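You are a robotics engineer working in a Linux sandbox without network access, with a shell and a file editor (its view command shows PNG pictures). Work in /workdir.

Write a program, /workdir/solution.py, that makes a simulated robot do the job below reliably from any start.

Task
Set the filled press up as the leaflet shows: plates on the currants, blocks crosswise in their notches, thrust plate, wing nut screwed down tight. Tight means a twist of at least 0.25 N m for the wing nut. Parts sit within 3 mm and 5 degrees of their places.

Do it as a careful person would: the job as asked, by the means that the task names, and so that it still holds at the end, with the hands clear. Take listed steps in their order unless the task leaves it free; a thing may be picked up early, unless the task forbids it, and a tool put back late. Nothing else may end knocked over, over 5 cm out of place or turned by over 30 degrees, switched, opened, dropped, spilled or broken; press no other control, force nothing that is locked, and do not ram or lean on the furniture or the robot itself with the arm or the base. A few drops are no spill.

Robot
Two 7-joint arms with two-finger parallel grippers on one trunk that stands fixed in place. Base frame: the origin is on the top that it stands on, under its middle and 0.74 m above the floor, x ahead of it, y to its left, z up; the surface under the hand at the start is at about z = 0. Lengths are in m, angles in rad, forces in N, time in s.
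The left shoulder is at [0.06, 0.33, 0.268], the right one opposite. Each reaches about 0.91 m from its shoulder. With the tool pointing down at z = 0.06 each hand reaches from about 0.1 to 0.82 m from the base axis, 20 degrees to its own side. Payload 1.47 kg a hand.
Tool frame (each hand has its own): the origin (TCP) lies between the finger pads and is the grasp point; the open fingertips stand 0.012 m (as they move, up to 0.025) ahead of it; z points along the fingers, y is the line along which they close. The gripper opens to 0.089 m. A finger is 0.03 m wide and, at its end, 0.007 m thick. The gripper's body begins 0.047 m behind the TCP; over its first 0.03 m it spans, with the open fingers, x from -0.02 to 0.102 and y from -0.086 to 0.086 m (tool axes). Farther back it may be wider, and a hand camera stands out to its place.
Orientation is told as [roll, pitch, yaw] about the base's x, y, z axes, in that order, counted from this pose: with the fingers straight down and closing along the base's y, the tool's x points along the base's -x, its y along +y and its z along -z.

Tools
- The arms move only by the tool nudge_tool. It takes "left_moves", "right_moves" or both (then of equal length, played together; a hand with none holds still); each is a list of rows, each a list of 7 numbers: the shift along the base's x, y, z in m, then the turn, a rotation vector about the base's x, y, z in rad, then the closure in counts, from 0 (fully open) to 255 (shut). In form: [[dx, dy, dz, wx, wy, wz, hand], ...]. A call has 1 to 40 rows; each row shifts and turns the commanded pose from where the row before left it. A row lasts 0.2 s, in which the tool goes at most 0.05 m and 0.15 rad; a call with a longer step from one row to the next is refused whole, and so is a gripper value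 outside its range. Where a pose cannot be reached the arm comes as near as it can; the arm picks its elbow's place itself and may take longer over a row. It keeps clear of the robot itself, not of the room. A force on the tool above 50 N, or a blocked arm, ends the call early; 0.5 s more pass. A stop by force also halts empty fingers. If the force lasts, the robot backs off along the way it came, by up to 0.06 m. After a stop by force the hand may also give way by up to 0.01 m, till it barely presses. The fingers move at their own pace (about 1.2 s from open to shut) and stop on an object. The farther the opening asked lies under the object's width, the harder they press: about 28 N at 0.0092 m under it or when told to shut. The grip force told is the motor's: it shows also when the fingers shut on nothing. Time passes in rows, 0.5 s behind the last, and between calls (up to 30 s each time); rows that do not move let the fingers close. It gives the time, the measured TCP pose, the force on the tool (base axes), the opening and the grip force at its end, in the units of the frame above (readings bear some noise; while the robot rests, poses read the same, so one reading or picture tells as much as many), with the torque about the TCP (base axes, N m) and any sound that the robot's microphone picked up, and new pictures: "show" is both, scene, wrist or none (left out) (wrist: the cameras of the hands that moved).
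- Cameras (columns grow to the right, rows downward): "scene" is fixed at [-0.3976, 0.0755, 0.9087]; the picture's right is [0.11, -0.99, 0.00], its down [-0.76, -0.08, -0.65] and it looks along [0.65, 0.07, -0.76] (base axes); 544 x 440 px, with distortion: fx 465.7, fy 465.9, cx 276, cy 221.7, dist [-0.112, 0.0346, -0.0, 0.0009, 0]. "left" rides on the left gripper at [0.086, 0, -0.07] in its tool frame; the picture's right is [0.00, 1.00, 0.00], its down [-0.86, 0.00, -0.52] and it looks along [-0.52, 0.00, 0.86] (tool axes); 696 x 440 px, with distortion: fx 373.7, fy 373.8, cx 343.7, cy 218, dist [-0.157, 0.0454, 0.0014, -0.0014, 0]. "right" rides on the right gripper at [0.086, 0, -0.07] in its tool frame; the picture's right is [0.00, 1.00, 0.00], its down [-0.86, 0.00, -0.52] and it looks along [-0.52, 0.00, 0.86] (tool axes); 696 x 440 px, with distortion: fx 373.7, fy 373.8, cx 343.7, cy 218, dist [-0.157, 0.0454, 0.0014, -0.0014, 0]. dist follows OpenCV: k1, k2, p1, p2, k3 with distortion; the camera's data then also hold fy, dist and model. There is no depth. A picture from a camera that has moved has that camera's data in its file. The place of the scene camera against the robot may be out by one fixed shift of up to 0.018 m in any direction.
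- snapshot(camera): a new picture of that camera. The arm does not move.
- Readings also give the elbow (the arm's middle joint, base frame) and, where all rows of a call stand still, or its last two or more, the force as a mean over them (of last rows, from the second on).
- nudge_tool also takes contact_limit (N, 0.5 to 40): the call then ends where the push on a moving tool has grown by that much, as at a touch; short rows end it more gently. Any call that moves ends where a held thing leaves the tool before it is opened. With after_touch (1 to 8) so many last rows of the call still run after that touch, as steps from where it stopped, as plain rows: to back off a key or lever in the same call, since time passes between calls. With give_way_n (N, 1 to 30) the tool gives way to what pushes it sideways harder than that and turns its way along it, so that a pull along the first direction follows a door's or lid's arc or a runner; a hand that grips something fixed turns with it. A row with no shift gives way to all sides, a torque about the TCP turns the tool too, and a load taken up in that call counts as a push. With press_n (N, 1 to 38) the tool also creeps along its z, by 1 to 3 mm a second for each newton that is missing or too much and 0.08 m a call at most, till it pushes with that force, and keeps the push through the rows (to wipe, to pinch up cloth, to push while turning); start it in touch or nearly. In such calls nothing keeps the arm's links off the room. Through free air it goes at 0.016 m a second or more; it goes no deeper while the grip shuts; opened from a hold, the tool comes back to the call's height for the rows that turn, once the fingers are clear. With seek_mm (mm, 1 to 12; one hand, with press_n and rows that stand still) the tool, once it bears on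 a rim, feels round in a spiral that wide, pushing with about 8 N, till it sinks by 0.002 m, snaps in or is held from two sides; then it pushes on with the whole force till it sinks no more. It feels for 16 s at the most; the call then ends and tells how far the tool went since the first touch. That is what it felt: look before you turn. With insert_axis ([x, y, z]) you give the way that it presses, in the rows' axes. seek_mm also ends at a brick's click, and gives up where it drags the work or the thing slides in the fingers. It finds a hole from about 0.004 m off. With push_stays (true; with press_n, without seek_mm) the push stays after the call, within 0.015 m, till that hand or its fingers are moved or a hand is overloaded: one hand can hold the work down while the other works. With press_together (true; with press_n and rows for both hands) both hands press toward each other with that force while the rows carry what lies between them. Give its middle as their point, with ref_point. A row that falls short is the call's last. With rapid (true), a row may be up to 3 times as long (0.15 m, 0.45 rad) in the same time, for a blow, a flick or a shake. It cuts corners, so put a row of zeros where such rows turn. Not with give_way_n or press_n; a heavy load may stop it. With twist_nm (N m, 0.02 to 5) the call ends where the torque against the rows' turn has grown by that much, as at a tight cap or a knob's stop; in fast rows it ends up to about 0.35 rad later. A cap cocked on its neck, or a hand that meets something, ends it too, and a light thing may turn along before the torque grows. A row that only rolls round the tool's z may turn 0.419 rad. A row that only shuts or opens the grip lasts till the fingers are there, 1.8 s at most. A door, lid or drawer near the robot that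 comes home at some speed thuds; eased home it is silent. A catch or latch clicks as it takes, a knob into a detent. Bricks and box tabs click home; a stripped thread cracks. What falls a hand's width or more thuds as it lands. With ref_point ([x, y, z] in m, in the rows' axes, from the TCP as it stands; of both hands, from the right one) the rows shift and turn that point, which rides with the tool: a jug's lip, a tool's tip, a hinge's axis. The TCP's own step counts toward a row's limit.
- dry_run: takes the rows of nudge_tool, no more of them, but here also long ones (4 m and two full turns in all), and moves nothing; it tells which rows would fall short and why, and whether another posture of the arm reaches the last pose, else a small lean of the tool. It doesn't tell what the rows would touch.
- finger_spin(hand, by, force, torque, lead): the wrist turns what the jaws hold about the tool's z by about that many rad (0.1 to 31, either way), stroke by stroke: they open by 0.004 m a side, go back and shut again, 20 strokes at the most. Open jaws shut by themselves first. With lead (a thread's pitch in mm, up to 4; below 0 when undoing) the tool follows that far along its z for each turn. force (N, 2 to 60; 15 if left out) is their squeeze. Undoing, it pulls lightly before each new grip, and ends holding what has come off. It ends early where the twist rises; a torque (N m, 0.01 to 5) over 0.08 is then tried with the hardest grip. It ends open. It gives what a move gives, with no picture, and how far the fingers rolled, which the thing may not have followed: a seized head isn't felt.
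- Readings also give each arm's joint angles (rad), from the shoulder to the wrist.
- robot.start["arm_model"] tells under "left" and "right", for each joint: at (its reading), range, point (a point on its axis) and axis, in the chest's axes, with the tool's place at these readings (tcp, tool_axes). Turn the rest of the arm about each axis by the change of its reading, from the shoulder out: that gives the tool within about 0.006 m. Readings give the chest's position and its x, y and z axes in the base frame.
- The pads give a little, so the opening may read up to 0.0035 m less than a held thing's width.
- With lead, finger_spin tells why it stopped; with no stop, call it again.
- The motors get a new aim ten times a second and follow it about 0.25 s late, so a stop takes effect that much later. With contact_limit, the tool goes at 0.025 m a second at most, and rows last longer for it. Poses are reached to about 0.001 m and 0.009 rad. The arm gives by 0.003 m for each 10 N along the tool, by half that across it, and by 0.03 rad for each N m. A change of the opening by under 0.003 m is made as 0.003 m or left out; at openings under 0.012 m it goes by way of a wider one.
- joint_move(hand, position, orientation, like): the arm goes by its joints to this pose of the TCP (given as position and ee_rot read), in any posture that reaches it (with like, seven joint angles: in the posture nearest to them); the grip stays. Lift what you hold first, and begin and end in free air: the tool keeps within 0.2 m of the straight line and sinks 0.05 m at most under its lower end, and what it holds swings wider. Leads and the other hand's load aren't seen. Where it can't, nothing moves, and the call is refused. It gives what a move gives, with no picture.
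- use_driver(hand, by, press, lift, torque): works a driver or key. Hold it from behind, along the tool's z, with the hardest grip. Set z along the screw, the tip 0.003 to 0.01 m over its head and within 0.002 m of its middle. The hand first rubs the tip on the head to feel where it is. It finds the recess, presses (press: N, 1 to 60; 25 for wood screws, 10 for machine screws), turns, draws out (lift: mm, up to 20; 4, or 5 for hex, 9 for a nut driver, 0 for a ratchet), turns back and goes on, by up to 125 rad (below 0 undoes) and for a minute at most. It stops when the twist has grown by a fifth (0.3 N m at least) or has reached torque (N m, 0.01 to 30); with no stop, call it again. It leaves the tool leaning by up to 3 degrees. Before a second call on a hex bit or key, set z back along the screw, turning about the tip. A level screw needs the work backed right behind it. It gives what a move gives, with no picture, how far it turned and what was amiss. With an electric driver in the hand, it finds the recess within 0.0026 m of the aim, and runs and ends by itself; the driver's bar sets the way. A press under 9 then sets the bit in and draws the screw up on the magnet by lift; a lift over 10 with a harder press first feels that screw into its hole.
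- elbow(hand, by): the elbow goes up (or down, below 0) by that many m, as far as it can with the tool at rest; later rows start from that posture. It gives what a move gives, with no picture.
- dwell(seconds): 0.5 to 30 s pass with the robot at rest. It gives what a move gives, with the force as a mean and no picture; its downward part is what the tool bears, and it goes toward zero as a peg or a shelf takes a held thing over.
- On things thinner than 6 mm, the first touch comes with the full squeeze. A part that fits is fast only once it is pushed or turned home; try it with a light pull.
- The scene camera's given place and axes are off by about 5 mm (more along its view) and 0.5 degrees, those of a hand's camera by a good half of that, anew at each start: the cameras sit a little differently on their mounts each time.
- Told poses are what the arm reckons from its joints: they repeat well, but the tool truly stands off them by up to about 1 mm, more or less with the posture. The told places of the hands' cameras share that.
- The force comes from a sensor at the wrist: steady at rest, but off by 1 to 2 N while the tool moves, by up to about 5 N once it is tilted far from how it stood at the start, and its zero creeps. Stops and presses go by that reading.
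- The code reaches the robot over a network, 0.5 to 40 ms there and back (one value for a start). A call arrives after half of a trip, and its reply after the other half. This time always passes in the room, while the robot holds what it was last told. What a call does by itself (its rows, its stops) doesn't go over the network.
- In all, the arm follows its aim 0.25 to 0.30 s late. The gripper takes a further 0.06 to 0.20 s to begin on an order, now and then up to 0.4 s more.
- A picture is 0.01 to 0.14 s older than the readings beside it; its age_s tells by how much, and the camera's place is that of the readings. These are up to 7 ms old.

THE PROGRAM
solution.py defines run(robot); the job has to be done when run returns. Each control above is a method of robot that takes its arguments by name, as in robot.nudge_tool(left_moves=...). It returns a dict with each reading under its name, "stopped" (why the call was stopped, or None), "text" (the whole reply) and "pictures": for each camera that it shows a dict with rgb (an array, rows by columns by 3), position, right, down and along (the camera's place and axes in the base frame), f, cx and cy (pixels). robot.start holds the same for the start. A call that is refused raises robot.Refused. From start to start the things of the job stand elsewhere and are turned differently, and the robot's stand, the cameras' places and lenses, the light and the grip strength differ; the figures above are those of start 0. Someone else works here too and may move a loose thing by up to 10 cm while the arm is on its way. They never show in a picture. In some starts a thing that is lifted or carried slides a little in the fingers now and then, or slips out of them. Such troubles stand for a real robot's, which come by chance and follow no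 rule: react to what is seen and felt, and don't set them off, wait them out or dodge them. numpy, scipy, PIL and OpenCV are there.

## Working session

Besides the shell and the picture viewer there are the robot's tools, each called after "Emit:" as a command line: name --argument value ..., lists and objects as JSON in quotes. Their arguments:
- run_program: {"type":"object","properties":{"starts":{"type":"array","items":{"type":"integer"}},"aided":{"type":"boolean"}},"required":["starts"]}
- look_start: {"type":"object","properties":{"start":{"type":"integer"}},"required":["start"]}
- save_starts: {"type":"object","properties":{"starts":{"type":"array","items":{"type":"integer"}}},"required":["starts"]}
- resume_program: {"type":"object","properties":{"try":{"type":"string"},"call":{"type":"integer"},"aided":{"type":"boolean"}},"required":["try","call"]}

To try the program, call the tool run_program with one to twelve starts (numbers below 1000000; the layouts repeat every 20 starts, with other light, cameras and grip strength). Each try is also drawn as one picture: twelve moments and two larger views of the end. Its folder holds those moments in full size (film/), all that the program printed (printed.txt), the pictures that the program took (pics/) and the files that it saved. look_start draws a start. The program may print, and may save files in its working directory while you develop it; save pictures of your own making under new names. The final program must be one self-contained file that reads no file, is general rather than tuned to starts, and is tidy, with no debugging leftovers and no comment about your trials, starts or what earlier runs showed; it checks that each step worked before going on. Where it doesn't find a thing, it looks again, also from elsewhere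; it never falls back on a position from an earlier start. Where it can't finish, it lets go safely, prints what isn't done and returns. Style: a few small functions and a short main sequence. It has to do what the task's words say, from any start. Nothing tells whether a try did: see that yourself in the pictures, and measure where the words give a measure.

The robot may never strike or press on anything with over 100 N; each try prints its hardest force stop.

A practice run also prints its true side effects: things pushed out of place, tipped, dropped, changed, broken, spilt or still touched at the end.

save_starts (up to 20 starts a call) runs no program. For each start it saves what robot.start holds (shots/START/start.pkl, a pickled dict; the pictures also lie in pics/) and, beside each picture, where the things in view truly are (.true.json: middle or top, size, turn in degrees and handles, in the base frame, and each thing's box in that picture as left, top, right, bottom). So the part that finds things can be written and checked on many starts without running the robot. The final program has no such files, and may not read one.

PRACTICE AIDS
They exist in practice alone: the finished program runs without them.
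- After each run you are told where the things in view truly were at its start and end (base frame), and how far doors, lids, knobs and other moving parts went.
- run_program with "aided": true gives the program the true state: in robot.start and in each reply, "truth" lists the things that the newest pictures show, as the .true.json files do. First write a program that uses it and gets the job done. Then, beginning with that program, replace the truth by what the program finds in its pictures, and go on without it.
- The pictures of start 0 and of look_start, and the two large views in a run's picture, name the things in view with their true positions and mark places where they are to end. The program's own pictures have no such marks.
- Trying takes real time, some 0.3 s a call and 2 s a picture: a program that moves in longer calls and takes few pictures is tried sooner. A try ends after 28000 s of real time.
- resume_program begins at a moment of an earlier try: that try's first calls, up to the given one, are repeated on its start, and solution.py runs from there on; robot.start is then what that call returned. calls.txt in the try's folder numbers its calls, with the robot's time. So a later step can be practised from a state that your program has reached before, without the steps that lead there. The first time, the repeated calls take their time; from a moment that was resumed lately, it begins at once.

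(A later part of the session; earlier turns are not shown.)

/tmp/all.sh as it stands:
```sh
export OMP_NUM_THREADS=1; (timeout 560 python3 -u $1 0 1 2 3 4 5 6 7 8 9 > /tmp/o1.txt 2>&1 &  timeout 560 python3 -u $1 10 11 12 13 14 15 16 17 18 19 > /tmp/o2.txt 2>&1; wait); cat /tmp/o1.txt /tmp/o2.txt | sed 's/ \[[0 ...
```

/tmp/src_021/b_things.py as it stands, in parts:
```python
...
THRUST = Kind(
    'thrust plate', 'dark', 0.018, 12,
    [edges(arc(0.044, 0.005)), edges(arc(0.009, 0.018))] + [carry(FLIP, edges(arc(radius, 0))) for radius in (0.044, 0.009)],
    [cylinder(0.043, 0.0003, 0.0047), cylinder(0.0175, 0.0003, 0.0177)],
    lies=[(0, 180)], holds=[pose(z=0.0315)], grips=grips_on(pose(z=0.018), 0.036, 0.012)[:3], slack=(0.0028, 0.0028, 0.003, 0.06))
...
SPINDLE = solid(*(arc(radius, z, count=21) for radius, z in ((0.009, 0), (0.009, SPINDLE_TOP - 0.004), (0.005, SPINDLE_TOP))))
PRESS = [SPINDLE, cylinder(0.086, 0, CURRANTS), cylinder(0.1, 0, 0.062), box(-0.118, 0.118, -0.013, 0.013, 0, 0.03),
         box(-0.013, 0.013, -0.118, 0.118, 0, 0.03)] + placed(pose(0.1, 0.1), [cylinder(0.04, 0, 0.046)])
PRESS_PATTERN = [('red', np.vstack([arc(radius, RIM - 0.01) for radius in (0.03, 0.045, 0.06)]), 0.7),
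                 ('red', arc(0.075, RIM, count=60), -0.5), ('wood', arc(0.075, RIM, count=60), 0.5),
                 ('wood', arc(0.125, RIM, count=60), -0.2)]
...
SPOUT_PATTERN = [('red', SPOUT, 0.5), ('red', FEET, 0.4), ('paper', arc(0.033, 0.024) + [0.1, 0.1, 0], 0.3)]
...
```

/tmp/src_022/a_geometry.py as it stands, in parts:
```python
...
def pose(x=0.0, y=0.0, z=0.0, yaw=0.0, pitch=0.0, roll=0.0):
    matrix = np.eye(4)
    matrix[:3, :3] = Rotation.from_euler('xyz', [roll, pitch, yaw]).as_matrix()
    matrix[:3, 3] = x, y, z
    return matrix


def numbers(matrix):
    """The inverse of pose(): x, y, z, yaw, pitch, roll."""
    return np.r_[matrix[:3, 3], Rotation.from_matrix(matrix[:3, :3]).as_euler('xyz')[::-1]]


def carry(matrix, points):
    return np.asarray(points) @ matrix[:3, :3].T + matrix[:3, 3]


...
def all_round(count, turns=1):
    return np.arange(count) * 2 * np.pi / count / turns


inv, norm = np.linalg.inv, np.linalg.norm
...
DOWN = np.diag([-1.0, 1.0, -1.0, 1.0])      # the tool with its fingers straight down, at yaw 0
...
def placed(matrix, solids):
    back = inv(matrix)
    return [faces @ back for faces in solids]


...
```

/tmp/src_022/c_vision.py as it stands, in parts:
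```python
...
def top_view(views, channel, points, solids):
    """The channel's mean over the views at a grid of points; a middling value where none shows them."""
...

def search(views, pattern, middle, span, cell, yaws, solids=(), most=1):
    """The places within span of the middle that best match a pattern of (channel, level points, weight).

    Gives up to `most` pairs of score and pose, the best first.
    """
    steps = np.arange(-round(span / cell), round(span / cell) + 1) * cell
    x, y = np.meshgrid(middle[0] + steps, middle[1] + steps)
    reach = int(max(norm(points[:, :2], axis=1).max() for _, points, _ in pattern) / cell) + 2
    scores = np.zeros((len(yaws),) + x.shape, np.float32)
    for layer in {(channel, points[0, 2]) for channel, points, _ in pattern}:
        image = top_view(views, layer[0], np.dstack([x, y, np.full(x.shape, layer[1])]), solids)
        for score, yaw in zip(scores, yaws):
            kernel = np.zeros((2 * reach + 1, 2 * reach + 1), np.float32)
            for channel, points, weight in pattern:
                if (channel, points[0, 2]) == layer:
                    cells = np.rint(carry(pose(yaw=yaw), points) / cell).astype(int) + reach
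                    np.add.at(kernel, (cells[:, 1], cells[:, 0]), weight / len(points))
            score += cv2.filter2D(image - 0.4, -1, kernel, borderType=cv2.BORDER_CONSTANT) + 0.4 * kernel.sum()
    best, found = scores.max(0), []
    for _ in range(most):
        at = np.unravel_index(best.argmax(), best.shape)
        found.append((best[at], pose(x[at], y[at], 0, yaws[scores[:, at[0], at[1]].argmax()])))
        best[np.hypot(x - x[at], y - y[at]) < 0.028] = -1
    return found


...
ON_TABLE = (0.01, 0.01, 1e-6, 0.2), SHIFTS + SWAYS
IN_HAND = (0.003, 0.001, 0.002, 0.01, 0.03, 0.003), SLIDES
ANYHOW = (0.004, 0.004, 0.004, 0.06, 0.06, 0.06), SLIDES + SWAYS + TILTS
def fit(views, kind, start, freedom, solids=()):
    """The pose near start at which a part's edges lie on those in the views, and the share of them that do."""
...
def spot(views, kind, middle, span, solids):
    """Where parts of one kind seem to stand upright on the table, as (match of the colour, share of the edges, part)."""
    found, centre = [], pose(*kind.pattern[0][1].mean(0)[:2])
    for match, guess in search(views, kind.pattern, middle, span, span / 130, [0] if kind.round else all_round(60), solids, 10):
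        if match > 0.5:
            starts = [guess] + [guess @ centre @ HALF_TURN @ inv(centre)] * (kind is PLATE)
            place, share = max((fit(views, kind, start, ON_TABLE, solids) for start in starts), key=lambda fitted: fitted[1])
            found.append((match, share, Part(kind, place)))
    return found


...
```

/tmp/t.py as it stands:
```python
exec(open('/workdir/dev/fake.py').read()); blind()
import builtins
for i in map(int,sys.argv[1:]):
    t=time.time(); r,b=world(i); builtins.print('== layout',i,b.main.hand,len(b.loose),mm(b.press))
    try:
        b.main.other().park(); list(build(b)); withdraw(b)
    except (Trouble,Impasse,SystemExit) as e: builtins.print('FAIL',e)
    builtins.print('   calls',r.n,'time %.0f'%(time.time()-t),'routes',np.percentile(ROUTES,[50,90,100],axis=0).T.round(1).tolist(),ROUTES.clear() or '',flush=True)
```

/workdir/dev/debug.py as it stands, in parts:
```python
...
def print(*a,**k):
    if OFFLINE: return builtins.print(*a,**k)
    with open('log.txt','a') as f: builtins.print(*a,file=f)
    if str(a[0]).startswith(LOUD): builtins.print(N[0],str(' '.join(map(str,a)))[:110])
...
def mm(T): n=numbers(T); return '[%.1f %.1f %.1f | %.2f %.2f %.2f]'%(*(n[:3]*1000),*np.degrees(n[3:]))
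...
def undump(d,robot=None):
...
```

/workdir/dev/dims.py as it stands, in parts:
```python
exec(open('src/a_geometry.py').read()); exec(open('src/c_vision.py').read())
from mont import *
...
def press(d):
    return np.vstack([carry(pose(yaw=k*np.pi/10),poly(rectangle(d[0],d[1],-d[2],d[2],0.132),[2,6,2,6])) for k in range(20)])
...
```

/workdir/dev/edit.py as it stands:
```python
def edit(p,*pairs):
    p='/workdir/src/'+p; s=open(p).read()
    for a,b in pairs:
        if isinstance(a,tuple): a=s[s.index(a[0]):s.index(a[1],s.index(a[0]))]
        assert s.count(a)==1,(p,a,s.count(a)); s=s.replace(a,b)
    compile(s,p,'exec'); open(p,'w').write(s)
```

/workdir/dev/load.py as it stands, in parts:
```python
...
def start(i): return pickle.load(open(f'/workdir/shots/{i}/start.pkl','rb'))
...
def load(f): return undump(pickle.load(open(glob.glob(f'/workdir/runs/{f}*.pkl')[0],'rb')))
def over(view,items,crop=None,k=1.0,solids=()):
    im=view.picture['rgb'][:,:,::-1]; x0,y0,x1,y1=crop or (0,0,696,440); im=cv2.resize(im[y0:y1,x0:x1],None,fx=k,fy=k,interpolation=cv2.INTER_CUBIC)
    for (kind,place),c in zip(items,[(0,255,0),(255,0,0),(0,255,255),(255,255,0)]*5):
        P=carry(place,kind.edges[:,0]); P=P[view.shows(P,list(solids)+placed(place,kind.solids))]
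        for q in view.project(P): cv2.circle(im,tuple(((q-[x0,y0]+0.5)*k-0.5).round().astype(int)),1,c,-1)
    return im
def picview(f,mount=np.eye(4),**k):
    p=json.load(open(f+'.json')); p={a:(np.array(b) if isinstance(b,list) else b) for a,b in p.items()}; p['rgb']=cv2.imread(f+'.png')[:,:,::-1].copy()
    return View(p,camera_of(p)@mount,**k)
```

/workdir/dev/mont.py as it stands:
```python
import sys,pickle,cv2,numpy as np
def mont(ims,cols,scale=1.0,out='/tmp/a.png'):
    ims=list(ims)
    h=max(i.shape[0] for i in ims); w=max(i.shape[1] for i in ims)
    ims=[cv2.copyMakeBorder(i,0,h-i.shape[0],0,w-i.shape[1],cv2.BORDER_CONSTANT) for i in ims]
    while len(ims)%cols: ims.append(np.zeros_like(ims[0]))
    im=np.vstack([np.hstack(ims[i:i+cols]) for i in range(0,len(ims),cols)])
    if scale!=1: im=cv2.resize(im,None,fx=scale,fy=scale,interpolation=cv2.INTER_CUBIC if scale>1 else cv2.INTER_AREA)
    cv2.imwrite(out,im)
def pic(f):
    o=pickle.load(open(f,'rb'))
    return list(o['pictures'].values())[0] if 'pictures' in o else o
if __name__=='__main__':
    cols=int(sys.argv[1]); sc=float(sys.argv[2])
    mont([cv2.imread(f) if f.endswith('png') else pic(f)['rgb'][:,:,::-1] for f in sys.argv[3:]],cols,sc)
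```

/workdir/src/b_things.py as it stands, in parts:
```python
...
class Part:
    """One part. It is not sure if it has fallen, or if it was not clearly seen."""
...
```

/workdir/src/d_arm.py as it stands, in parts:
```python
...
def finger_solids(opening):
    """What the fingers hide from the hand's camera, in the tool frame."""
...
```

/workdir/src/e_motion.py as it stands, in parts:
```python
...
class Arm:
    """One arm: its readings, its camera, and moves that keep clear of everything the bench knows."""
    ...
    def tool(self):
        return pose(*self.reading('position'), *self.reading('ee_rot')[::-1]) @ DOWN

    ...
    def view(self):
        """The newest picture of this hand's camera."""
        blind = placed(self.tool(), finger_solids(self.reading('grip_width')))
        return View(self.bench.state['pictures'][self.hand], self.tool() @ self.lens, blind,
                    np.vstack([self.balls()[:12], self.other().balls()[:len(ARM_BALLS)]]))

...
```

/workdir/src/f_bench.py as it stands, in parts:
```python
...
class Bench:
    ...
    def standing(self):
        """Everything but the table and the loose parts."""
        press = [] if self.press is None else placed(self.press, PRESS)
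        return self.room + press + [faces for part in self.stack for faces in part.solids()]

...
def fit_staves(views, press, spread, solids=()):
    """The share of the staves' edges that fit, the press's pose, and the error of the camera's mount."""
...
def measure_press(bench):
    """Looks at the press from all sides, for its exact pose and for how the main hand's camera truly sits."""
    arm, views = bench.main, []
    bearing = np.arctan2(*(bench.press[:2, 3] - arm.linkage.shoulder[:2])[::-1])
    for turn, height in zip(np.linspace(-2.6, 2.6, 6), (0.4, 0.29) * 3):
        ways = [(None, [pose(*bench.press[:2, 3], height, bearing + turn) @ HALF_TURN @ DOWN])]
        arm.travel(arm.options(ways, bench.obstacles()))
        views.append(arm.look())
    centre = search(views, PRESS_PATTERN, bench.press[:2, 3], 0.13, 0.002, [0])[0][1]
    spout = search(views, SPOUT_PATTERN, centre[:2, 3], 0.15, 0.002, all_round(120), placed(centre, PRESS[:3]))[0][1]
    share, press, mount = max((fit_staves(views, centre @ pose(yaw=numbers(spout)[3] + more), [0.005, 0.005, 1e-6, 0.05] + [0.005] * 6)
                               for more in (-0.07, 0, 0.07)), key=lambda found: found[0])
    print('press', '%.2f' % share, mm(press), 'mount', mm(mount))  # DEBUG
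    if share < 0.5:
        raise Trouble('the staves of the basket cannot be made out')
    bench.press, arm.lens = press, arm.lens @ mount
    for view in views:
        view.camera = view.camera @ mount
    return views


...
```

View /tmp/a.png

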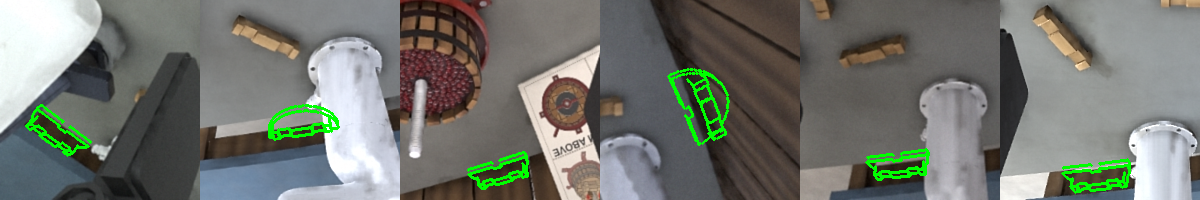

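```bash
cd /workdir; python3 - <<'E'
import sys; sys.path.insert(0,'/workdir/dev')
from edit import edit
edit('c_vision.py',("""            found.append((match, share, Part(kind, place)))
    return found""","""            found.append((match, share, Part(kind, place)))
    return [seen for seen in found if seen[1] > 0.6]"""))
E
bash /tmp/all.sh /tmp/t.py | grep -v "^== \|calls" | head; python3 dev/build.py
```

```text
1479 lines
```

Emit:
run_program --starts '[121,123,126,128,130,132,137,138]'

```text
start 121: the program ran to its end; ended at 1299 s after 462 calls; force stops 0; side effects: none; picture: runs/023_start121/film.png
truly, at the start (base frame, m): pressing plate middle [0.476, 0.49, 0.016], turned 127.0 degrees; pressing plate middle [0.551, 0.327, 0.016], turned -164.0 degrees; press block middle [0.47, -0.12, 0.012], turned -5.0 degrees; press block middle [0.214, 0.116, 0.012], turned -60.0 degrees; press block middle [0.33, 0.051, 0.012], turned 120.0 degrees; press block middle [0.28, 0.273, 0.012], turned 99.0 degrees; press block middle [0.322, -0.1, 0.012], turned -152.0 degrees; press block middle [0.139, -0.115, 0.012], turned 114.0 degrees; thrust plate middle [0.622, 0.567, 0.009], turned -6.0 degrees; wing nut middle [0.762, 0.486, 0.018], turned -72.0 degrees; juice dish middle [0.417, 0.078, 0.013], turned -135.0 degrees
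truly, at the end (base frame, m): pressing plate middle [0.433, 0.189, 0.14], turned -153.0 degrees; pressing plate middle [0.402, 0.25, 0.14], turned 27.0 degrees; press block middle [0.389, 0.205, 0.158], turned 117.0 degrees; press block middle [0.403, 0.248, 0.172], turned 27.0 degrees; press block middle [0.447, 0.234, 0.186], turned 117.0 degrees; press block middle [0.296, 0.18, 0.012], turned 99.0 degrees; press block middle [0.446, 0.234, 0.158], turned -63.0 degrees; press block middle [0.433, 0.191, 0.172], turned -153.0 degrees; thrust plate middle [0.622, 0.567, 0.009], turned -6.0 degrees; wing nut middle [0.762, 0.486, 0.018], turned -72.0 degrees
136 Trying again: the press block is no longer where it was.
168 BRING right press block  [279.7 273.5 -0.0 | 99.06 0.00 0.00] [168]
182 Trying again: the press block was not between the fingers.
198 BRING left press block  [331.2 53.9 -0.0 | 120.00 0.00 0.00] [198]
240 Trying again: neither hand can take the press block as it lies.
250 Trying again: neither hand can take the press block as it lies.
261 Trying again: neither hand can take the press block as it lies.
272 Trying again: neither hand can take the press block as it lies.
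283 Trying again: neither hand can take the press block as it lies.
294 Trying again: neither hand can take the press block as it lies.
305 Trying again: neither hand can take the press block as it lies.
316 Trying again: neither hand can take the press block as it lies.
327 Trying again: neither hand can take the press block as it lies.
338 Trying again: neither hand can take the press block as it lies.
349 Trying again: neither hand can take the press block as it lies.
360 Trying again: neither hand can take the press block as it lies.
371 Trying again: neither hand can take the press block as it lies.
382 Trying again: neither hand can take the press block as it lies.
393 Trying again: neither hand can take the press block as it lies.
404 Trying again: neither hand can take the press block as it lies.
415 Trying again: neither hand can take the press block as it lies.
426 Trying again: neither hand can take the press block as it lies.
437 Trying again: neither hand can take the press block as it lies.
448 Trying again: neither hand can take the press block as it lies.
459 Trying again: neither hand can take the press block as it lies.
459 Not done: the third layer, the thrust plate, the wing nut; the step keeps failing.

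start 123: the program ran to its end; ended at 670 s after 329 calls; force stops 0; side effects: none; picture: runs/023_start123/film.png
truly, at the start (base frame, m): pressing plate middle [0.389, 0.378, 0.016], turned -142.0 degrees; pressing plate middle [0.561, 0.338, 0.016], turned -135.0 degrees; press block middle [0.27, 0.272, 0.012], turned -118.0 degrees; press block middle [0.567, 0.231, 0.012], turned 37.0 degrees; press block middle [0.489, -0.086, 0.012], turned 74.0 degrees; press block middle [0.321, 0.01, 0.012], turned -128.0 degrees; press block middle [0.172, 0.121, 0.012], turned 20.0 degrees; press block middle [0.355, -0.139, 0.012], turned -129.0 degrees; thrust plate middle [0.666, 0.488, 0.009], turned -94.0 degrees; wing nut middle [0.479, 0.479, 0.018], turned 74.0 degrees; juice dish middle [0.417, 0.078, 0.013], turned -135.0 degrees
truly, at the end (base frame, m): pressing plate middle [0.393, 0.243, 0.14], turned 45.0 degrees; pressing plate middle [0.442, 0.194, 0.14], turned -135.0 degrees; press block middle [0.439, 0.242, 0.186], turned -45.0 degrees; press block middle [0.394, 0.242, 0.172], turned 45.0 degrees; press block middle [0.44, 0.197, 0.172], turned 46.0 degrees; press block middle [0.44, 0.242, 0.158], turned 135.0 degrees; press block middle [0.394, 0.197, 0.186], turned 136.0 degrees; press block middle [0.395, 0.196, 0.158], turned -46.0 degrees; thrust plate middle [0.416, 0.22, 0.207], turned -138.0 degrees; wing nut middle [0.417, 0.219, 0.234], turned -163.0 degrees
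327 The press is set up and the wing nut is tight.

start 126: the program ran to its end; ended at 759 s after 361 calls; force stops 0; side effects: none; picture: runs/023_start126/film.png
truly, at the start (base frame, m): pressing plate middle [0.389, 0.39, 0.016], turned -146.0 degrees; pressing plate middle [0.751, 0.486, 0.016], turned 32.0 degrees; press block middle [0.279, -0.178, 0.012], turned -46.0 degrees; press block middle [0.234, 0.176, 0.012], turned 93.0 degrees; press block middle [0.4, -0.075, 0.012], turned -74.0 degrees; press block middle [0.259, 0.062, 0.012], turned 19.0 degrees; press block middle [0.352, -0.162, 0.012], turned -32.0 degrees; press block middle [0.109, -0.096, 0.012], turned -146.0 degrees; thrust plate middle [0.636, 0.586, 0.009], turned -164.0 degrees; wing nut middle [0.561, 0.306, 0.018], turned -150.0 degrees; juice dish middle [0.417, 0.078, 0.013], turned -135.0 degrees
truly, at the end (base frame, m): pressing plate middle [0.393, 0.244, 0.14], turned 45.0 degrees; pressing plate middle [0.442, 0.195, 0.14], turned -135.0 degrees; press block middle [0.44, 0.197, 0.172], turned 45.0 degrees; press block middle [0.44, 0.243, 0.186], turned -45.0 degrees; press block middle [0.44, 0.242, 0.158], turned -45.0 degrees; press block middle [0.394, 0.196, 0.158], turned 135.0 degrees; press block middle [0.395, 0.242, 0.172], turned 45.0 degrees; press block middle [0.395, 0.196, 0.186], turned -44.0 degrees; thrust plate middle [0.417, 0.219, 0.207], turned 153.0 degrees; wing nut middle [0.417, 0.219, 0.234], turned -171.0 degrees
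34 Trying again: the pressing plate was not between the fingers.
63 BRING left pressing plate  [815.8 561.4 -0.5 | 33.20 -0.00 0.04] [63]
359 The press is set up and the wing nut is tight.

start 128: the program ran to its end; ended at 690 s after 338 calls; force stops 0; side effects: none; picture: runs/023_start128/film.png
truly, at the start (base frame, m): pressing plate middle [0.496, 0.495, 0.016], turned -102.0 degrees; pressing plate middle [0.635, 0.366, 0.016], turned 173.0 degrees; press block middle [0.224, 0.295, 0.012], turned -92.0 degrees; press block middle [0.196, 0.131, 0.012], turned -99.0 degrees; press block middle [0.082, 0.059, 0.012], turned 112.0 degrees; press block middle [0.355, -0.01, 0.012], turned -3.0 degrees; press block middle [0.363, -0.176, 0.012], turned -139.0 degrees; press block middle [0.205, -0.061, 0.012], turned -156.0 degrees; thrust plate middle [0.688, 0.596, 0.009], turned 51.0 degrees; wing nut middle [0.755, 0.494, 0.018], turned 44.0 degrees; juice dish middle [0.417, 0.078, 0.013], turned -135.0 degrees
truly, at the end (base frame, m): pressing plate middle [0.442, 0.194, 0.14], turned -135.0 degrees; pressing plate middle [0.392, 0.244, 0.14], turned 45.0 degrees; press block middle [0.395, 0.196, 0.186], turned 136.0 degrees; press block middle [0.394, 0.242, 0.172], turned -134.0 degrees; press block middle [0.439, 0.242, 0.186], turned 135.0 degrees; press block middle [0.44, 0.242, 0.158], turned 135.0 degrees; press block middle [0.44, 0.197, 0.172], turned -134.0 degrees; press block middle [0.395, 0.196, 0.158], turned -45.0 degrees; thrust plate middle [0.417, 0.218, 0.207], turned 9.0 degrees; wing nut middle [0.417, 0.219, 0.234], turned 27.0 degrees
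173 BRING right press block  [82.5 69.3 -0.0 | -67.10 0.00 0.00] [173]
181 Trying again: the press block needs another grip.
336 The press is set up and the wing nut is tight.

start 130: the program ran to its end; ended at 794 s after 381 calls; force stops 0; side effects: none; picture: runs/023_start130/film.png
truly, at the start (base frame, m): pressing plate middle [0.52, 0.465, 0.016], turned 135.0 degrees; pressing plate middle [0.654, 0.315, 0.016], turned -160.0 degrees; press block middle [0.224, 0.226, 0.012], turned 11.0 degrees; press block middle [0.159, 0.105, 0.012], turned -55.0 degrees; press block middle [0.276, 0.06, 0.012], turned -114.0 degrees; press block middle [0.318, -0.077, 0.012], turned 33.0 degrees; press block middle [0.172, -0.036, 0.012], turned -28.0 degrees; press block middle [0.07, -0.117, 0.012], turned 83.0 degrees; thrust plate middle [0.356, 0.392, 0.009], turned -59.0 degrees; wing nut middle [0.756, 0.578, 0.018], turned 39.0 degrees; juice dish middle [0.417, 0.078, 0.013], turned -135.0 degrees; leaflet middle [0.753, 0.158, 0.133], turned -137.0 degrees
truly, at the end (base frame, m): pressing plate middle [0.442, 0.195, 0.14], turned -135.0 degrees; pressing plate middle [0.393, 0.244, 0.14], turned 45.0 degrees; press block middle [0.441, 0.242, 0.186], turned 134.0 degrees; press block middle [0.395, 0.197, 0.186], turned 134.0 degrees; press block middle [0.395, 0.196, 0.158], turned -46.0 degrees; press block middle [0.441, 0.242, 0.158], turned 134.0 degrees; press block middle [0.441, 0.196, 0.172], turned 44.0 degrees; press block middle [0.396, 0.242, 0.172], turned -136.0 degrees; thrust plate middle [0.418, 0.218, 0.207], turned -75.0 degrees; wing nut middle [0.417, 0.219, 0.233], turned -180.0 degrees
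56 SLIP pressing plate [56] [637.2 306.8 81.1 | 177.73 -0.50 0.14]
56 Trying again: the pressing plate slipped out of the fingers.
238 BRING left wing nut  [756.6 579.4 -0.0 | 38.84 0.00 0.00] [238]
263 SLIP wing nut [263] [694.7 495.6 34.7 | -120.09 0.00 0.17]
263 Trying again: the wing nut slipped out of the fingers.
379 The press is set up and the wing nut is tight.

start 132: the program ran to its end; ended at 761 s after 389 calls; force stops 0; side effects: none; picture: runs/023_start132/film.png
truly, at the start (base frame, m): pressing plate middle [0.294, 0.38, 0.016], turned 55.0 degrees; pressing plate middle [0.585, 0.295, 0.016], turned 38.0 degrees; press block middle [0.223, 0.11, 0.012], turned -114.0 degrees; press block middle [0.161, -0.161, 0.012], turned -117.0 degrees; press block middle [0.146, -0.002, 0.012], turned 106.0 degrees; press block middle [0.205, 0.207, 0.012], turned 20.0 degrees; press block middle [0.367, -0.158, 0.012], turned -144.0 degrees; press block middle [0.453, -0.025, 0.012], turned -120.0 degrees; thrust plate middle [0.59, 0.499, 0.009], turned -174.0 degrees; wing nut middle [0.736, 0.411, 0.018], turned -92.0 degrees; juice dish middle [0.382, 0.042, 0.013], turned -135.0 degrees
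truly, at the end (base frame, m): pressing plate middle [0.357, 0.209, 0.14], turned 45.0 degrees; pressing plate middle [0.406, 0.16, 0.14], turned -135.0 degrees; press block middle [0.359, 0.207, 0.172], turned -135.0 degrees; press block middle [0.405, 0.207, 0.186], turned -45.0 degrees; press block middle [0.405, 0.161, 0.172], turned -135.0 degrees; press block middle [0.36, 0.161, 0.186], turned -44.0 degrees; press block middle [0.359, 0.162, 0.158], turned -45.0 degrees; press block middle [0.404, 0.207, 0.158], turned -45.0 degrees; thrust plate middle [0.382, 0.184, 0.207], turned 140.0 degrees; wing nut middle [0.382, 0.184, 0.234], turned 9.0 degrees
158 BRING left press block  [162.6 -162.4 0.0 | 62.91 0.00 0.00] [158]
197 BRING right press block  [204.2 207.1 -0.0 | -160.02 0.00 0.00] [197]
387 The press is set up and the wing nut is tight.

start 137: the program ran to its end; ended at 850 s after 426 calls; force stops 0; side effects: none; picture: runs/023_start137/film.png
truly, at the start (base frame, m): pressing plate middle [0.564, 0.108, 0.016], turned -38.0 degrees; pressing plate middle [0.691, -0.124, 0.016], turned -34.0 degrees; press block middle [0.318, 0.117, 0.012], turned 41.0 degrees; press block middle [0.247, -0.06, 0.012], turned 89.0 degrees; press block middle [0.32, -0.002, 0.012], turned -114.0 degrees; press block middle [0.25, -0.189, 0.012], turned -135.0 degrees; press block middle [0.128, 0.006, 0.012], turned -137.0 degrees; press block middle [0.114, -0.131, 0.012], turned 129.0 degrees; thrust plate middle [0.804, 0.037, 0.009], turned 14.0 degrees; wing nut middle [0.678, -0.021, 0.018], turned -1.0 degrees; juice dish middle [0.35, -0.14, 0.013], turned 180.0 degrees
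truly, at the end (base frame, m): pressing plate middle [0.451, -0.074, 0.14], turned 180.0 degrees; pressing plate middle [0.45, -0.006, 0.14], turned 0.0 degrees; press block middle [0.482, -0.04, 0.158], turned 89.0 degrees; press block middle [0.419, -0.04, 0.158], turned 90.0 degrees; press block middle [0.483, -0.04, 0.186], turned -90.0 degrees; press block middle [0.451, -0.072, 0.172], turned 180.0 degrees; press block middle [0.418, -0.04, 0.186], turned -90.0 degrees; press block middle [0.451, -0.008, 0.172], turned 180.0 degrees; thrust plate middle [0.45, -0.041, 0.207], turned -105.0 degrees; wing nut middle [0.45, -0.04, 0.234], turned -19.0 degrees
33 Trying again: the pressing plate was not between the fingers.
63 BRING right pressing plate  [688.7 -126.4 0.0 | -33.42 0.00 0.00] [63]
176 Trying again: the press block needs another grip.
197 BRING left press block  [126.6 5.7 0.0 | -137.12 0.00 0.00] [197]
235 BRING left press block  [318.8 -3.1 0.0 | 66.24 0.00 0.00] [235]
276 BRING left thrust plate  [804.0 36.9 0.0 | 0.09 0.00 0.00] [276]
424 The press is set up and the wing nut is tight.

start 138: the program ran to its end; ended at 1012 s after 411 calls; force stops 0; side effects: none; picture: runs/023_start138/film.png
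truly, at the start (base frame, m): pressing plate middle [0.665, 0.031, 0.016], turned 114.0 degrees; pressing plate middle [0.63, -0.132, 0.016], turned 167.0 degrees; press block middle [0.324, 0.051, 0.012], turned -37.0 degrees; press block middle [0.452, 0.116, 0.012], turned 151.0 degrees; press block middle [0.217, -0.066, 0.012], turned 169.0 degrees; press block middle [0.179, 0.033, 0.012], turned 8.0 degrees; press block middle [0.225, -0.207, 0.012], turned -61.0 degrees; press block middle [0.147, -0.181, 0.012], turned -82.0 degrees; thrust plate middle [0.781, 0.203, 0.009], turned -73.0 degrees; wing nut middle [0.78, -0.129, 0.018], turned -72.0 degrees; juice dish middle [0.35, -0.14, 0.013], turned 180.0 degrees
truly, at the end (base frame, m): pressing plate middle [0.451, -0.075, 0.14], turned -180.0 degrees; pressing plate middle [0.45, -0.006, 0.14], turned 0.0 degrees; press block middle [0.483, -0.04, 0.186], turned -90.0 degrees; press block middle [0.482, -0.04, 0.158], turned 90.0 degrees; press block middle [0.45, -0.008, 0.172], turned 0.0 degrees; press block middle [0.419, -0.04, 0.158], turned 90.0 degrees; press block middle [0.451, -0.072, 0.172], turned 0.0 degrees; press block middle [0.419, -0.04, 0.186], turned -90.0 degrees; thrust plate middle [0.45, -0.041, 0.207], turned -105.0 degrees; wing nut middle [0.78, -0.129, 0.018], turned -72.0 degrees
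77 Trying again: the press block was not between the fingers.
171 BRING left press block  [147.0 -181.9 0.0 | 97.80 0.00 0.00] [171]
215 BRING right press block  [324.2 50.6 0.0 | -37.40 0.00 0.00] [215]
408 Not done: the thrust plate, the wing nut; a thrust plate is nowhere to be seen.
```

```bash
cd /workdir; head -6 runs/023_start121/log.txt; grep -h "^press" runs/023*/log.txt; echo; grep -n "" runs/023_start138/log.txt | sed -n '/TAKE thrust/,$p' | head -30 | cut -c1-190; ls runs/023_start138 | tail -28 | tr '\n' ' '
```

```text
furniture 0.6962795 1.2572279
wall 0.84640133 [306.9 432.7 0.0 | -45.00 0.00 0.00]
press 0.93 [417.2 219.1 -0.0 | -153.13 0.00 0.00] mount [1.4 0.7 -9.1 | -0.15 -0.18 0.21]
survey ['block', 'block', 'block', 'block', 'block', 'block', 'block', 'g nut', 'plate', 'plate', 'plate']
TAKE pressing plate [24] 2 2
  seen [478.1 492.0 -0.0 | 126.78 0.00 0.00] was off by [3.3 -3.4 0.0 | -0.02 0.00 0.00]
press 0.93 [417.2 219.1 -0.0 | -153.13 0.00 0.00] mount [1.4 0.7 -9.1 | -0.15 -0.18 0.21]
press 0.95 [416.8 220.0 0.0 | -135.05 0.00 0.00] mount [3.6 2.0 0.1 | 0.02 0.08 -0.12]
press 0.94 [416.9 219.0 0.0 | -135.00 0.00 0.00] mount [3.5 0.7 -1.4 | -0.06 -0.16 0.07]
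press 0.94 [417.2 219.4 -0.0 | -135.12 0.00 0.00] mount [-1.1 1.8 -1.6 | 0.10 0.17 -0.47]
press 0.93 [417.9 219.9 -0.0 | -135.15 0.00 0.00] mount [0.7 0.8 0.3 | 0.17 0.17 -0.08]
press 0.94 [381.4 183.8 -0.0 | -135.09 0.00 0.00] mount [2.0 0.3 -3.0 | 0.01 0.04 -0.13]
press 0.95 [449.6 -40.5 -0.0 | -179.87 0.00 0.00] mount [2.2 4.6 -4.6 | -0.09 -0.06 0.01]
press 0.94 [449.6 -40.7 0.0 | -179.88 0.00 0.00] mount [-1.2 1.6 1.8 | -0.08 -0.15 0.31]

107:TAKE thrust plate [260] 1 1
108:  seen [780.3 201.6 0.0 | 3.56 0.00 0.00] was off by [-4.9 -5.6 0.0 | 2.61 0.00 0.00]
109:  closed False 0.0356 0.036
110:  held [-3.3 -0.1 -32.1 | 0.04 -2.17 0.03] share 0.50
111:  held [-3.1 -0.0 -32.2 | 0.03 -2.74 0.03] share 0.49
112:  held [-3.2 -0.0 -32.2 | 0.04 -2.36 0.04] share 0.46
113:  drift 0.92 [-0.1 0.0 0.7 | 0.02 0.00 0.00]
114:  down True [-0.9 0.1 30.6 | 0.17 0.16 0.04] [ 0.3 -0.1 -3.4] [-0.02  0.01 -0.01] [276]
115:  drift 0.86 [0.1 0.5 0.7 | -0.02 0.00 0.00]
116:  lies [3.5 4.7 226.6 | -120.61 -1.53 2.20] share 0.46 [446.0 -45.4 226.6 | 59.51 -1.53 2.20]
117:  hunted 3747 [('0.37', '[440.3 -30.4 230.1 | 129.42 47.94 -178.89]'), ('0.32', '[431.0 -49.8 202.2 | 96.38 -4.87 154.79]'), ('0.35', '[438.9 -26.9 195.9 | -126.40 -15.16 21.84]')]
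118:  examined []
119:  hunted 3738 [('0.29', '[444.5 -23.2 195.0 | -165.56 4.55 -141.98]'), ('0.26', '[453.2 -58.1 189.4 | -71.38 22.84 -3.52]'), ('0.27', '[463.5 -61.4 197.3 | 12.08 14.18 -172.26]')]
120:  examined []
121:  hunted 4304 [('0.00', '[315.2 -104.3 26.6 | 42.17 -7.53 -135.19]'), ('0.08', '[308.2 -53.0 70.7 | -40.64 20.12 169.58]'), ('0.07', '[304.0 -48.6 56.0 | 119.24 -22.87 5.86]')]
122:  examined []
123:  hunted 2203 [('0.54', '[347.1 -135.9 66.8 | -49.69 -10.83 159.61]'), ('0.56', '[347.6 -135.2 65.6 | 73.42 18.57 179.69]'), ('0.36', '[340.2 -137.3 56.9 | -45.85 -18.34 163.26]')]
124:  examined []
125:  hunted 3274 [('0.00', '[572.3 -286.6 99.0 | -112.16 -19.85 148.39]'), ('0.00', '[572.3 -286.7 99.1 | 14.64 34.71 -174.79]'), ('0.00', '[572.3 -274.9 99.1 | -26.83 32.07 164.98]')]
126:  examined []
127:  hunted 2264 [('-0.00', '[841.6 -162.0 31.3 | -172.86 3.12 150.19]'), ('0.00', '[841.8 -165.9 27.3 | 21.47 -7.75 -152.15]'), ('0.00', '[841.5 -165.9 27.3 | 52.07 -23.43 -163.55]')]
128:  examined []
129:  hunted 3095 [('-0.00', '[532.1 35.6 42.8 | -152.75 35.31 152.55]'), ('-0.00', '[511.9 36.8 91.3 | 128.55 -4.64 152.16]'), ('-0.00', '[535.1 40.5 30.8 | -177.02 36.34 156.21]')]
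130:  examined []
131:  hunted 3164 [('-0.00', '[71.8 87.6 43.0 | -10.83 -16.19 -146.38]'), ('-0.00', '[71.8 88.0 43.2 | -62.18 13.48 -150.08]'), ('-0.00', '[79.9 56.2 31.3 | 128.55 -4.64 152.16]')]
132:  examined []
133:  hunted 7 [('0.06', '[769.5 387.2 55.6 | 39.94 -30.04 -138.75]'), ('-0.00', '[762.5 391.8 40.6 | -132.18 -13.82 3.91]'), ('0.00', '[761.6 396.9 45.0 | -103.06 46.58 -29.66]')]
134:  examined []
135:  hunted 4424 [('-0.00', '[674.6 728.5 43.4 | 18.54 11.08 154.90]'), ('-0.00', '[674.5 728.7 43.3 | -12.87 -7.10 150.33]'), ('-0.00', '[666.9 728.5 51.3 | -165.68 -14.86 -154.82]')]
136:  examined []
0249_held.pkl 0251_held.pkl 0253_held.pkl 0260_placed.pkl 0263_hover.pkl 0269_held.pkl 0271_held.pkl 0273_held.pkl 0280_placed.pkl 0289_examine.pkl 0298_examine.pkl 0307_examine.pkl 0317_examine.pkl 0322_examine.pkl 0327_examine.pkl 0336_examine.pkl 0345_examine.pkl 0371_examine.pkl 0380_examine.pkl 0389_examine.pkl 0408_examine.pkl calls.txt film film.png log.txt pics printed.txt solution.py 
```

```bash
cd /workdir; cat > /tmp/h3.py <<'E'
exec(open('/workdir/dev/load.py').read())
b=load('023_start138/0273_h'); a=b.main; v=a.view(); o=[over(v,[(THRUST,a.tool()@a.held.place)],crop=(200,100,500,400),k=1.2), v.picture['rgb'][100:400,200:500,::-1]]
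o[1]=cv2.resize(o[1],(360,360))
b=load('023_start138/0280_p'); v=b.main.view(); P=b.press@pose(z=0.198)
print(fit([v],THRUST,P,ANYHOW,placed(b.press,[SPINDLE]))[1]); o.append(over(v,[(THRUST,P)],crop=(200,0,500,300),k=1.2))
b=load('023_start138/0289_e'); v=b.views[0]; Q,sh=fit(b.views,THRUST,P,ANYHOW,b.standing()); print(mm(inv(b.press)@Q),sh); o.append(over(v,[(THRUST,Q)],crop=(200,0,500,300),k=1.2))
cv2.imwrite('/tmp/a.png',np.hstack(o))
E
python3 /tmp/h3.py; for d in runs/02[13]*; do sed -n '/TAKE thrust/,/TAKE wing/p' $d/log.txt | grep "held\|down\|lies" | tail -3 | cut -c1-75 | tr '\n' ' ' | tr -s ' '; echo; done
```

```text
0.8251748251748252
[0.5 0.7 197.9 | 0.17 1.61 0.92] 0.7644927536231884
 held [-0.2 0.1 -31.4 | 0.03 -0.90 -0.11] share 0.87 down True [0.3 0.4 0.3 | -0.14 0.19 0.01] [ 0.1 0.1 -1.7] [ 0.01 -0.01 - lies [0.1 -0.3 198.0 | 179.96 -0.99 0.47] share 0.82 [417.4 219.9 198.0 | 
 held [-0.8 0.2 -30.5 | -0.00 0.05 -0.05] share 0.92 down True [-0.7 -0.9 -0.1 | -0.36 -0.06 -0.05] [ 0.2 0.5 -2. ] [-0.12 0 lies [-1.2 0.6 198.6 | -60.59 0.24 -0.09] share 0.83 [419.0 219.0 198.6 | 
 held [-0.8 -0.1 -32.7 | 0.01 -0.38 0.01] share 0.84 down True [0.3 0.0 -0.1 | 0.21 -0.55 0.01] [-0.1 0.2 -2.5] [-0.03 0. lies [-0.6 -0.2 198.7 | -119.46 2.25 0.68] share 0.82 [347.1 219.8 198.7 
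 held [1.1 0.5 -33.2 | -0.05 0.59 0.25] share 0.86 down True [0.6 -0.3 -0.3 | -0.10 0.07 -0.21] [ 0. -0.1 -2.8] [ 0.02 -0.0 lies [-0.8 -0.1 198.1 | -90.88 0.02 0.26] share 0.74 [450.8 -40.5 198.1 | 

 held [-0.1 0.0 -33.2 | -0.11 -0.64 -0.08] share 0.84 down True [-0.7 0.4 0.2 | -0.31 0.16 -0.08] [-0.4 0.1 -2.3] [-0.03 -0.02 lies [0.1 1.2 198.1 | -91.33 0.40 -0.07] share 0.81 [383.1 253.1 198.1 | 
 held [1.3 -0.0 -32.2 | 0.06 -1.47 0.21] share 0.85 down True [-0.2 0.1 0.2 | 0.06 -0.16 0.16] [ 0.1 -0.3 -1.6] [0.09 0.03 0. lies [-0.3 0.8 198.2 | -89.98 0.31 0.08] share 0.88 [417.7 217.9 198.2 | 
 held [-0.2 0.4 -33.2 | -0.04 0.72 -0.05] share 0.91 down True [0.5 -0.2 0.1 | 0.01 0.03 0.07] [ 0.6 -0.1 -2.4] [-0.02 0.01 lies [-0.3 0.3 198.5 | -149.72 0.03 -0.61] share 0.75 [450.2 -39.9 198.5 

 held [-0.9 0.0 -30.9 | 0.02 -0.44 -0.05] share 0.88 down True [0.0 -0.5 0.2 | 0.06 0.36 0.06] [ 0.4 0. -2.5] [ 0.01 0.04 - lies [-0.2 0.2 198.5 | -120.18 0.01 0.07] share 0.85 [417.1 220.0 198.5 | 
 held [-1.1 -0.2 -30.9 | 0.05 -0.07 0.11] share 0.91 down True [-0.6 -0.3 -0.0 | -0.14 -0.30 -0.01] [ 0. -0.4 -2.5] [0.03 0.0 lies [-0.1 1.1 198.2 | -90.54 0.18 0.02] share 0.85 [417.7 218.3 198.2 | 
 held [-0.6 -0.4 -30.2 | 0.07 -0.31 0.08] share 0.89 down True [-0.8 -0.1 0.0 | 0.32 0.21 0.08] [ 0.1 0.4 -2.2] [-0.05 0.1 lies [-0.3 0.9 198.2 | -89.46 0.01 0.24] share 0.86 [418.1 218.9 198.2 | 
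 held [-1.1 0.4 -30.8 | 0.06 -0.29 0.02] share 0.94 down True [0.2 0.3 0.7 | 0.36 -0.01 0.02] [-0.1 -0.8 -2.1] [ 0.12 -0.02 lies [-0.7 0.4 198.8 | -0.36 -0.83 0.48] share 0.81 [418.7 220.2 198.8 | 
 held [-0.1 -0.2 -31.5 | 0.06 -0.38 0.12] share 0.87 down True [0.2 -0.4 -0.5 | -0.55 0.19 -0.16] [-0.7 -0.3 -2.6] [ 0.03 -0.0 lies [-0.4 0.3 198.4 | -90.18 -0.15 0.15] share 0.82 [381.9 183.8 198.4 | 
 held [2.0 0.2 -31.6 | 0.03 -0.11 0.11] share 0.92 down True [0.1 -0.9 -0.2 | 0.16 -0.11 0.17] [ 0. 0.3 -2.3] [-0.01 -0.01 lies [0.7 1.1 198.3 | 179.86 -0.86 -1.23] share 0.77 [448.9 -41.6 198.3 | 
 held [-3.2 -0.0 -32.2 | 0.04 -2.36 0.04] share 0.46 down True [-0.9 0.1 30.6 | 0.17 0.16 0.04] [ 0.3 -0.1 -3.4] [-0.02 0.01 lies [3.5 4.7 226.6 | -120.61 -1.53 2.20] share 0.46 [446.0 -45.4 226.6 | 
```

View /tmp/a.png

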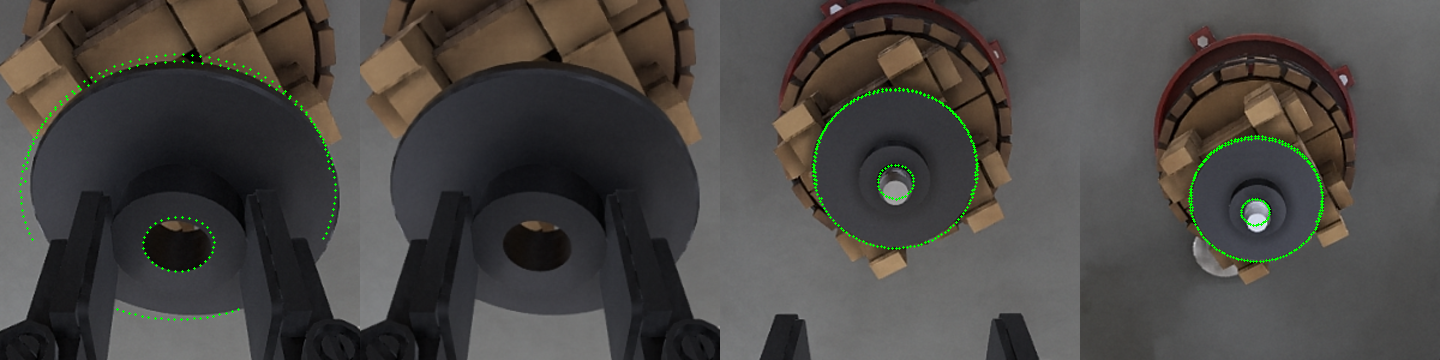

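```bash
cd /workdir; cat > /tmp/h4.py <<'E'
exec(open('/workdir/dev/load.py').read())
for f in ('0269_h','0273_h'):
    b=load('023_start138/'+f); a=b.main; v=a.view()
    for st in (a.held.place,inv(THRUST.holds[0].hold)):
      for fr in (IN_HAND,ANYHOW):
        Q,sh=fit([v],THRUST,a.tool()@st,fr,[]); print(mm(DOWN@inv(a.tool())@Q),sh)
b=load('023_start138/0263_h'); v=b.main.view(); p=[p for p in b.loose if p.kind is THRUST][0]
for fr in (ON_TABLE,ANYHOW): Q,sh=fit([v],THRUST,p.place,fr,[]); print(mm(Q),sh)
import re
out=[]
for f in sorted(glob.glob('/workdir/runs/02[123]*/*_survey.pkl')):
    b=undump(pickle.load(open(f,'rb'))); s=int(re.search(r'start(\d+)',f).group(1)); d=f.rsplit('/',1)[0]
    if s==18: continue
    ps=[p for p in sorted(glob.glob(d+'/pics/0[012]*_[lr]*.png')) if int(p.split('/')[-1][:3])<=N[0]][-6:]
    V=[]
    for p in ps:
        v=picview(p[:-4]); tool=v.camera@inv(Arm(type('B',(),{'state':start(s%20)})(),b.main.hand).lens) if 0 else None
        v.blind=placed(v.camera@inv(b.main.lens),finger_solids(0.089)); V.append(v)
    centre = search(V, PRESS_PATTERN, b.press[:2, 3], 0.13, 0.002, [0])[0][1]
    sc,spout = search(V, SPOUT_PATTERN, centre[:2, 3], 0.15, 0.002, all_round(120), placed(centre, PRESS[:3]))[0]
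    print(s,mm(inv(b.press)@centre)[:12],mm(inv(b.press)@spout)[:28],'%.2f'%sc)
E
python3 /tmp/h4.py | paste - -
```

```text
[-3.3 -0.1 -32.1 | 0.04 -2.17 0.03] 0.5	[-1.6 1.4 -33.7 | 15.17 -1.87 5.48] 0.84
[-3.7 -0.1 -31.7 | -179.99 1.27 -0.03] 0.5	[-1.6 1.4 -33.7 | -165.19 1.83 -5.51] 0.84
[-3.2 -0.0 -32.2 | 0.04 -2.36 0.04] 0.4603174603174603	[-1.6 1.2 -33.8 | -0.30 -0.31 5.24] 0.873015873015873
[-3.2 -0.0 -32.2 | 179.98 2.35 -0.02] 0.4603174603174603	[-1.6 1.2 -33.8 | 179.86 0.33 -5.23] 0.872
[780.3 201.6 0.0 | 4.62 0.00 0.00] 0.88125	[780.2 201.0 1.1 | 3.08 -0.12 0.01] 0.825
14 [2.8 0.0 0.0 [0.0 -0.0 0.0 | 0.14 0.00 0. 0.82	15 [2.8 2.8 -0. [2.8 2.8 -0.0 | 0.28 0.00 0. 0.80
16 [2.8 -0.0 -0 [5.7 5.7 -0.0 | -0.06 0.00 0 0.75	17 [0.0 -2.0 -0 [-2.0 -2.0 -0.0 | 0.06 0.00  0.83
19 [1.4 -1.4 -0 [-0.0 -0.0 -0.0 | 0.10 0.00  0.83	22 [2.8 0.0 -0. [-1.5 7.1 -0.0 | -2.67 0.00  0.75
24 [-2.0 -0.0 0 [-2.0 -2.0 0.0 | 0.26 0.00 0 0.83	100 [-4.2 1.4 0. [1.4 4.2 0.0 | 0.17 0.00 0.0 0.78
102 [2.8 0.0 0.0 [4.2 -4.2 0.0 | 3.03 0.00 0. 0.79	105 [1.4 -1.4 -0 [1.4 1.4 -0.0 | -0.10 0.00 0 0.79
107 [-2.0 2.0 -0 [4.0 -6.0 -0.0 | 2.88 0.00 0 0.73	109 [1.4 1.4 -0. [-1.4 4.2 -0.0 | -2.75 0.00  0.77
111 [-1.4 -1.4 0 [5.7 -11.3 0.0 | 6.19 0.00 0 0.61	113 [0.0 0.0 0.0 [-4.2 -1.4 0.0 | 0.33 0.00 0 0.82
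118 [0.0 2.0 0.0 [0.0 0.0 0.0 | -0.22 0.00 0. 0.79	121 [0.0 0.0 0.0 [-25.0 17.1 0.0 | 6.13 0.00  0.65
123 [-0.0 2.8 -0 [2.8 2.8 -0.0 | 0.05 0.00 0. 0.76	126 [-0.0 -0.0 - [1.4 1.4 -0.0 | -0.00 0.00 0 0.81
128 [4.2 1.4 0.0 [2.8 0.0 0.0 | 0.12 0.00 0.0 0.75	130 [-0.0 0.0 0. [2.8 0.0 0.0 | 0.15 0.00 0.0 0.80
132 [-0.0 -0.0 0 [-1.4 7.1 0.0 | -2.91 0.00 0 0.81	137 [2.0 2.0 0.0 [-0.0 0.0 0.0 | -0.13 0.00 0 0.78
138 [-0.0 0.0 -0 [2.0 -0.0 -0.0 | -0.12 0.00  0.85	
```

```bash
cd /workdir; python3 - <<'E'
import sys; sys.path.insert(0,'/workdir/dev')
from edit import edit
edit('c_vision.py',("def search(views","""def resemblance(views, pattern, place, solids):
    return sum(weight * top_view(views, channel, carry(place, points)[None], solids).mean() for channel, points, weight in pattern)


def search(views"""))
edit('f_bench.py',(("    spout = search(","    print('press'"),"""    share, press, mount = max((fit_staves(views, centre @ pose(yaw=yaw), [0.005, 0.005, 1e-6, 0.05] + [0.005] * 6)
                               for yaw in all_round(5, 20)), key=lambda found: found[0])
"""),
("""    bench.press, arm.lens = press, arm.lens @ mount
    for view in views:
        view.camera = view.camera @ mount
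""","""    arm.lens = arm.lens @ mount
    for view in views:
        view.camera = view.camera @ mount
    bench.press = max((press @ pose(yaw=yaw) for yaw in all_round(20)),
                      key=lambda place: resemblance(views, SPOUT_PATTERN, place, placed(press, PRESS[:3])))
    print('  turned', mm(bench.press))  # DEBUG
"""))
E
cat > /tmp/h5.py <<'E'
exec(open('/workdir/dev/load.py').read())
import re
for f in sorted(glob.glob('/workdir/runs/02[123]*/*_survey.pkl')):
    b=undump(pickle.load(open(f,'rb'))); s=int(re.search(r'start(\d+)',f).group(1)); d=f.rsplit('/',1)[0]
    if s==18: continue
    ps=[p for p in sorted(glob.glob(d+'/pics/0[012]*_[lr]*.png')) if int(p.split('/')[-1][:3])<=N[0]][-6:]
    V=[]
    for p in ps:
        v=picview(p[:-4]); v.blind=placed(v.camera@inv(b.main.lens),finger_solids(0.089)); V.append(v)
    centre = search(V, PRESS_PATTERN, b.press[:2, 3], 0.13, 0.002, [0])[0][1]
    F=[fit_staves(V, centre @ pose(yaw=yaw), [0.005, 0.005, 1e-6, 0.05] + [0.005] * 6) for yaw in all_round(5, 20)]
    share, press, mount = max(F, key=lambda found: found[0])
    for v in V: v.camera=v.camera@mount
    sc=np.array([resemblance(V, SPOUT_PATTERN, press @ pose(yaw=yaw), placed(press, PRESS[:3])) for yaw in all_round(20)])
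    print(s,np.array([x[0] for x in F]).round(2),'%.1f'%np.degrees(numbers(press@pose(yaw=all_round(20)[sc.argmax()]))[3]),np.sort(sc)[::-1][:3].round(2))
E
python3 /tmp/h5.py | paste - -
```

```text
14 [0. 0. 0. 0. 0.] 72.0 [0.24 0.19 0.15]	15 [0. 0. 0. 0. 0.] 36.0 [0.27 0.22 0.21]
16 [0. 0. 0. 0. 0.] 0.0 [0.23 0.18 0.16]	17 [0.82 0.83 0.62 0.6  0.83] -180.0 [0.79 0.25 0.23]
19 [0. 0. 0. 0. 0.] 90.0 [0.15 0.14 0.13]	22 [0. 0. 0. 0. 0.] 18.0 [0.23 0.19 0.17]
24 [0. 0. 0. 0. 0.] 180.0 [0.82 0.34 0.22]	100 [0. 0. 0. 0. 0.] 108.0 [0.21 0.17 0.14]
102 [0.59 0.87 0.87 0.86 0.86] -135.1 [0.91 0.23 0.22]	105 [0. 0. 0. 0. 0.] 0.0 [0.28 0.18 0.16]
107 [0.66 0.64 0.51 0.52 0.67] 180.0 [0.78 0.34 0.27]	109 [0. 0. 0. 0. 0.] 126.0 [0.2  0.17 0.17]
111 [0. 0. 0. 0. 0.] 0.0 [0.16 0.14 0.12]	113 [0. 0. 0. 0. 0.] -90.0 [0.14 0.13 0.13]
118 [0.85 0.85 0.67 0.67 0.85] -179.7 [0.81 0.27 0.22]	121 [0. 0. 0. 0. 0.] -126.0 [0.09 0.07 0.06]
123 [0. 0. 0. 0. 0.] 18.0 [0.26 0.2  0.16]	126 [0. 0. 0. 0. 0.] 0.0 [0.23 0.17 0.16]
128 [0. 0. 0. 0. 0.] 72.0 [0.27 0.14 0.12]	130 [0. 0. 0. 0. 0.] 144.0 [0.12 0.11 0.11]
132 [0. 0. 0. 0. 0.] 0.0 [0.21 0.21 0.2 ]	137 [0. 0. 0. 0. 0.] 180.0 [0.77 0.23 0.21]
138 [0.83 0.83 0.62 0.62 0.83] 179.9 [0.73 0.34 0.22]	
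```

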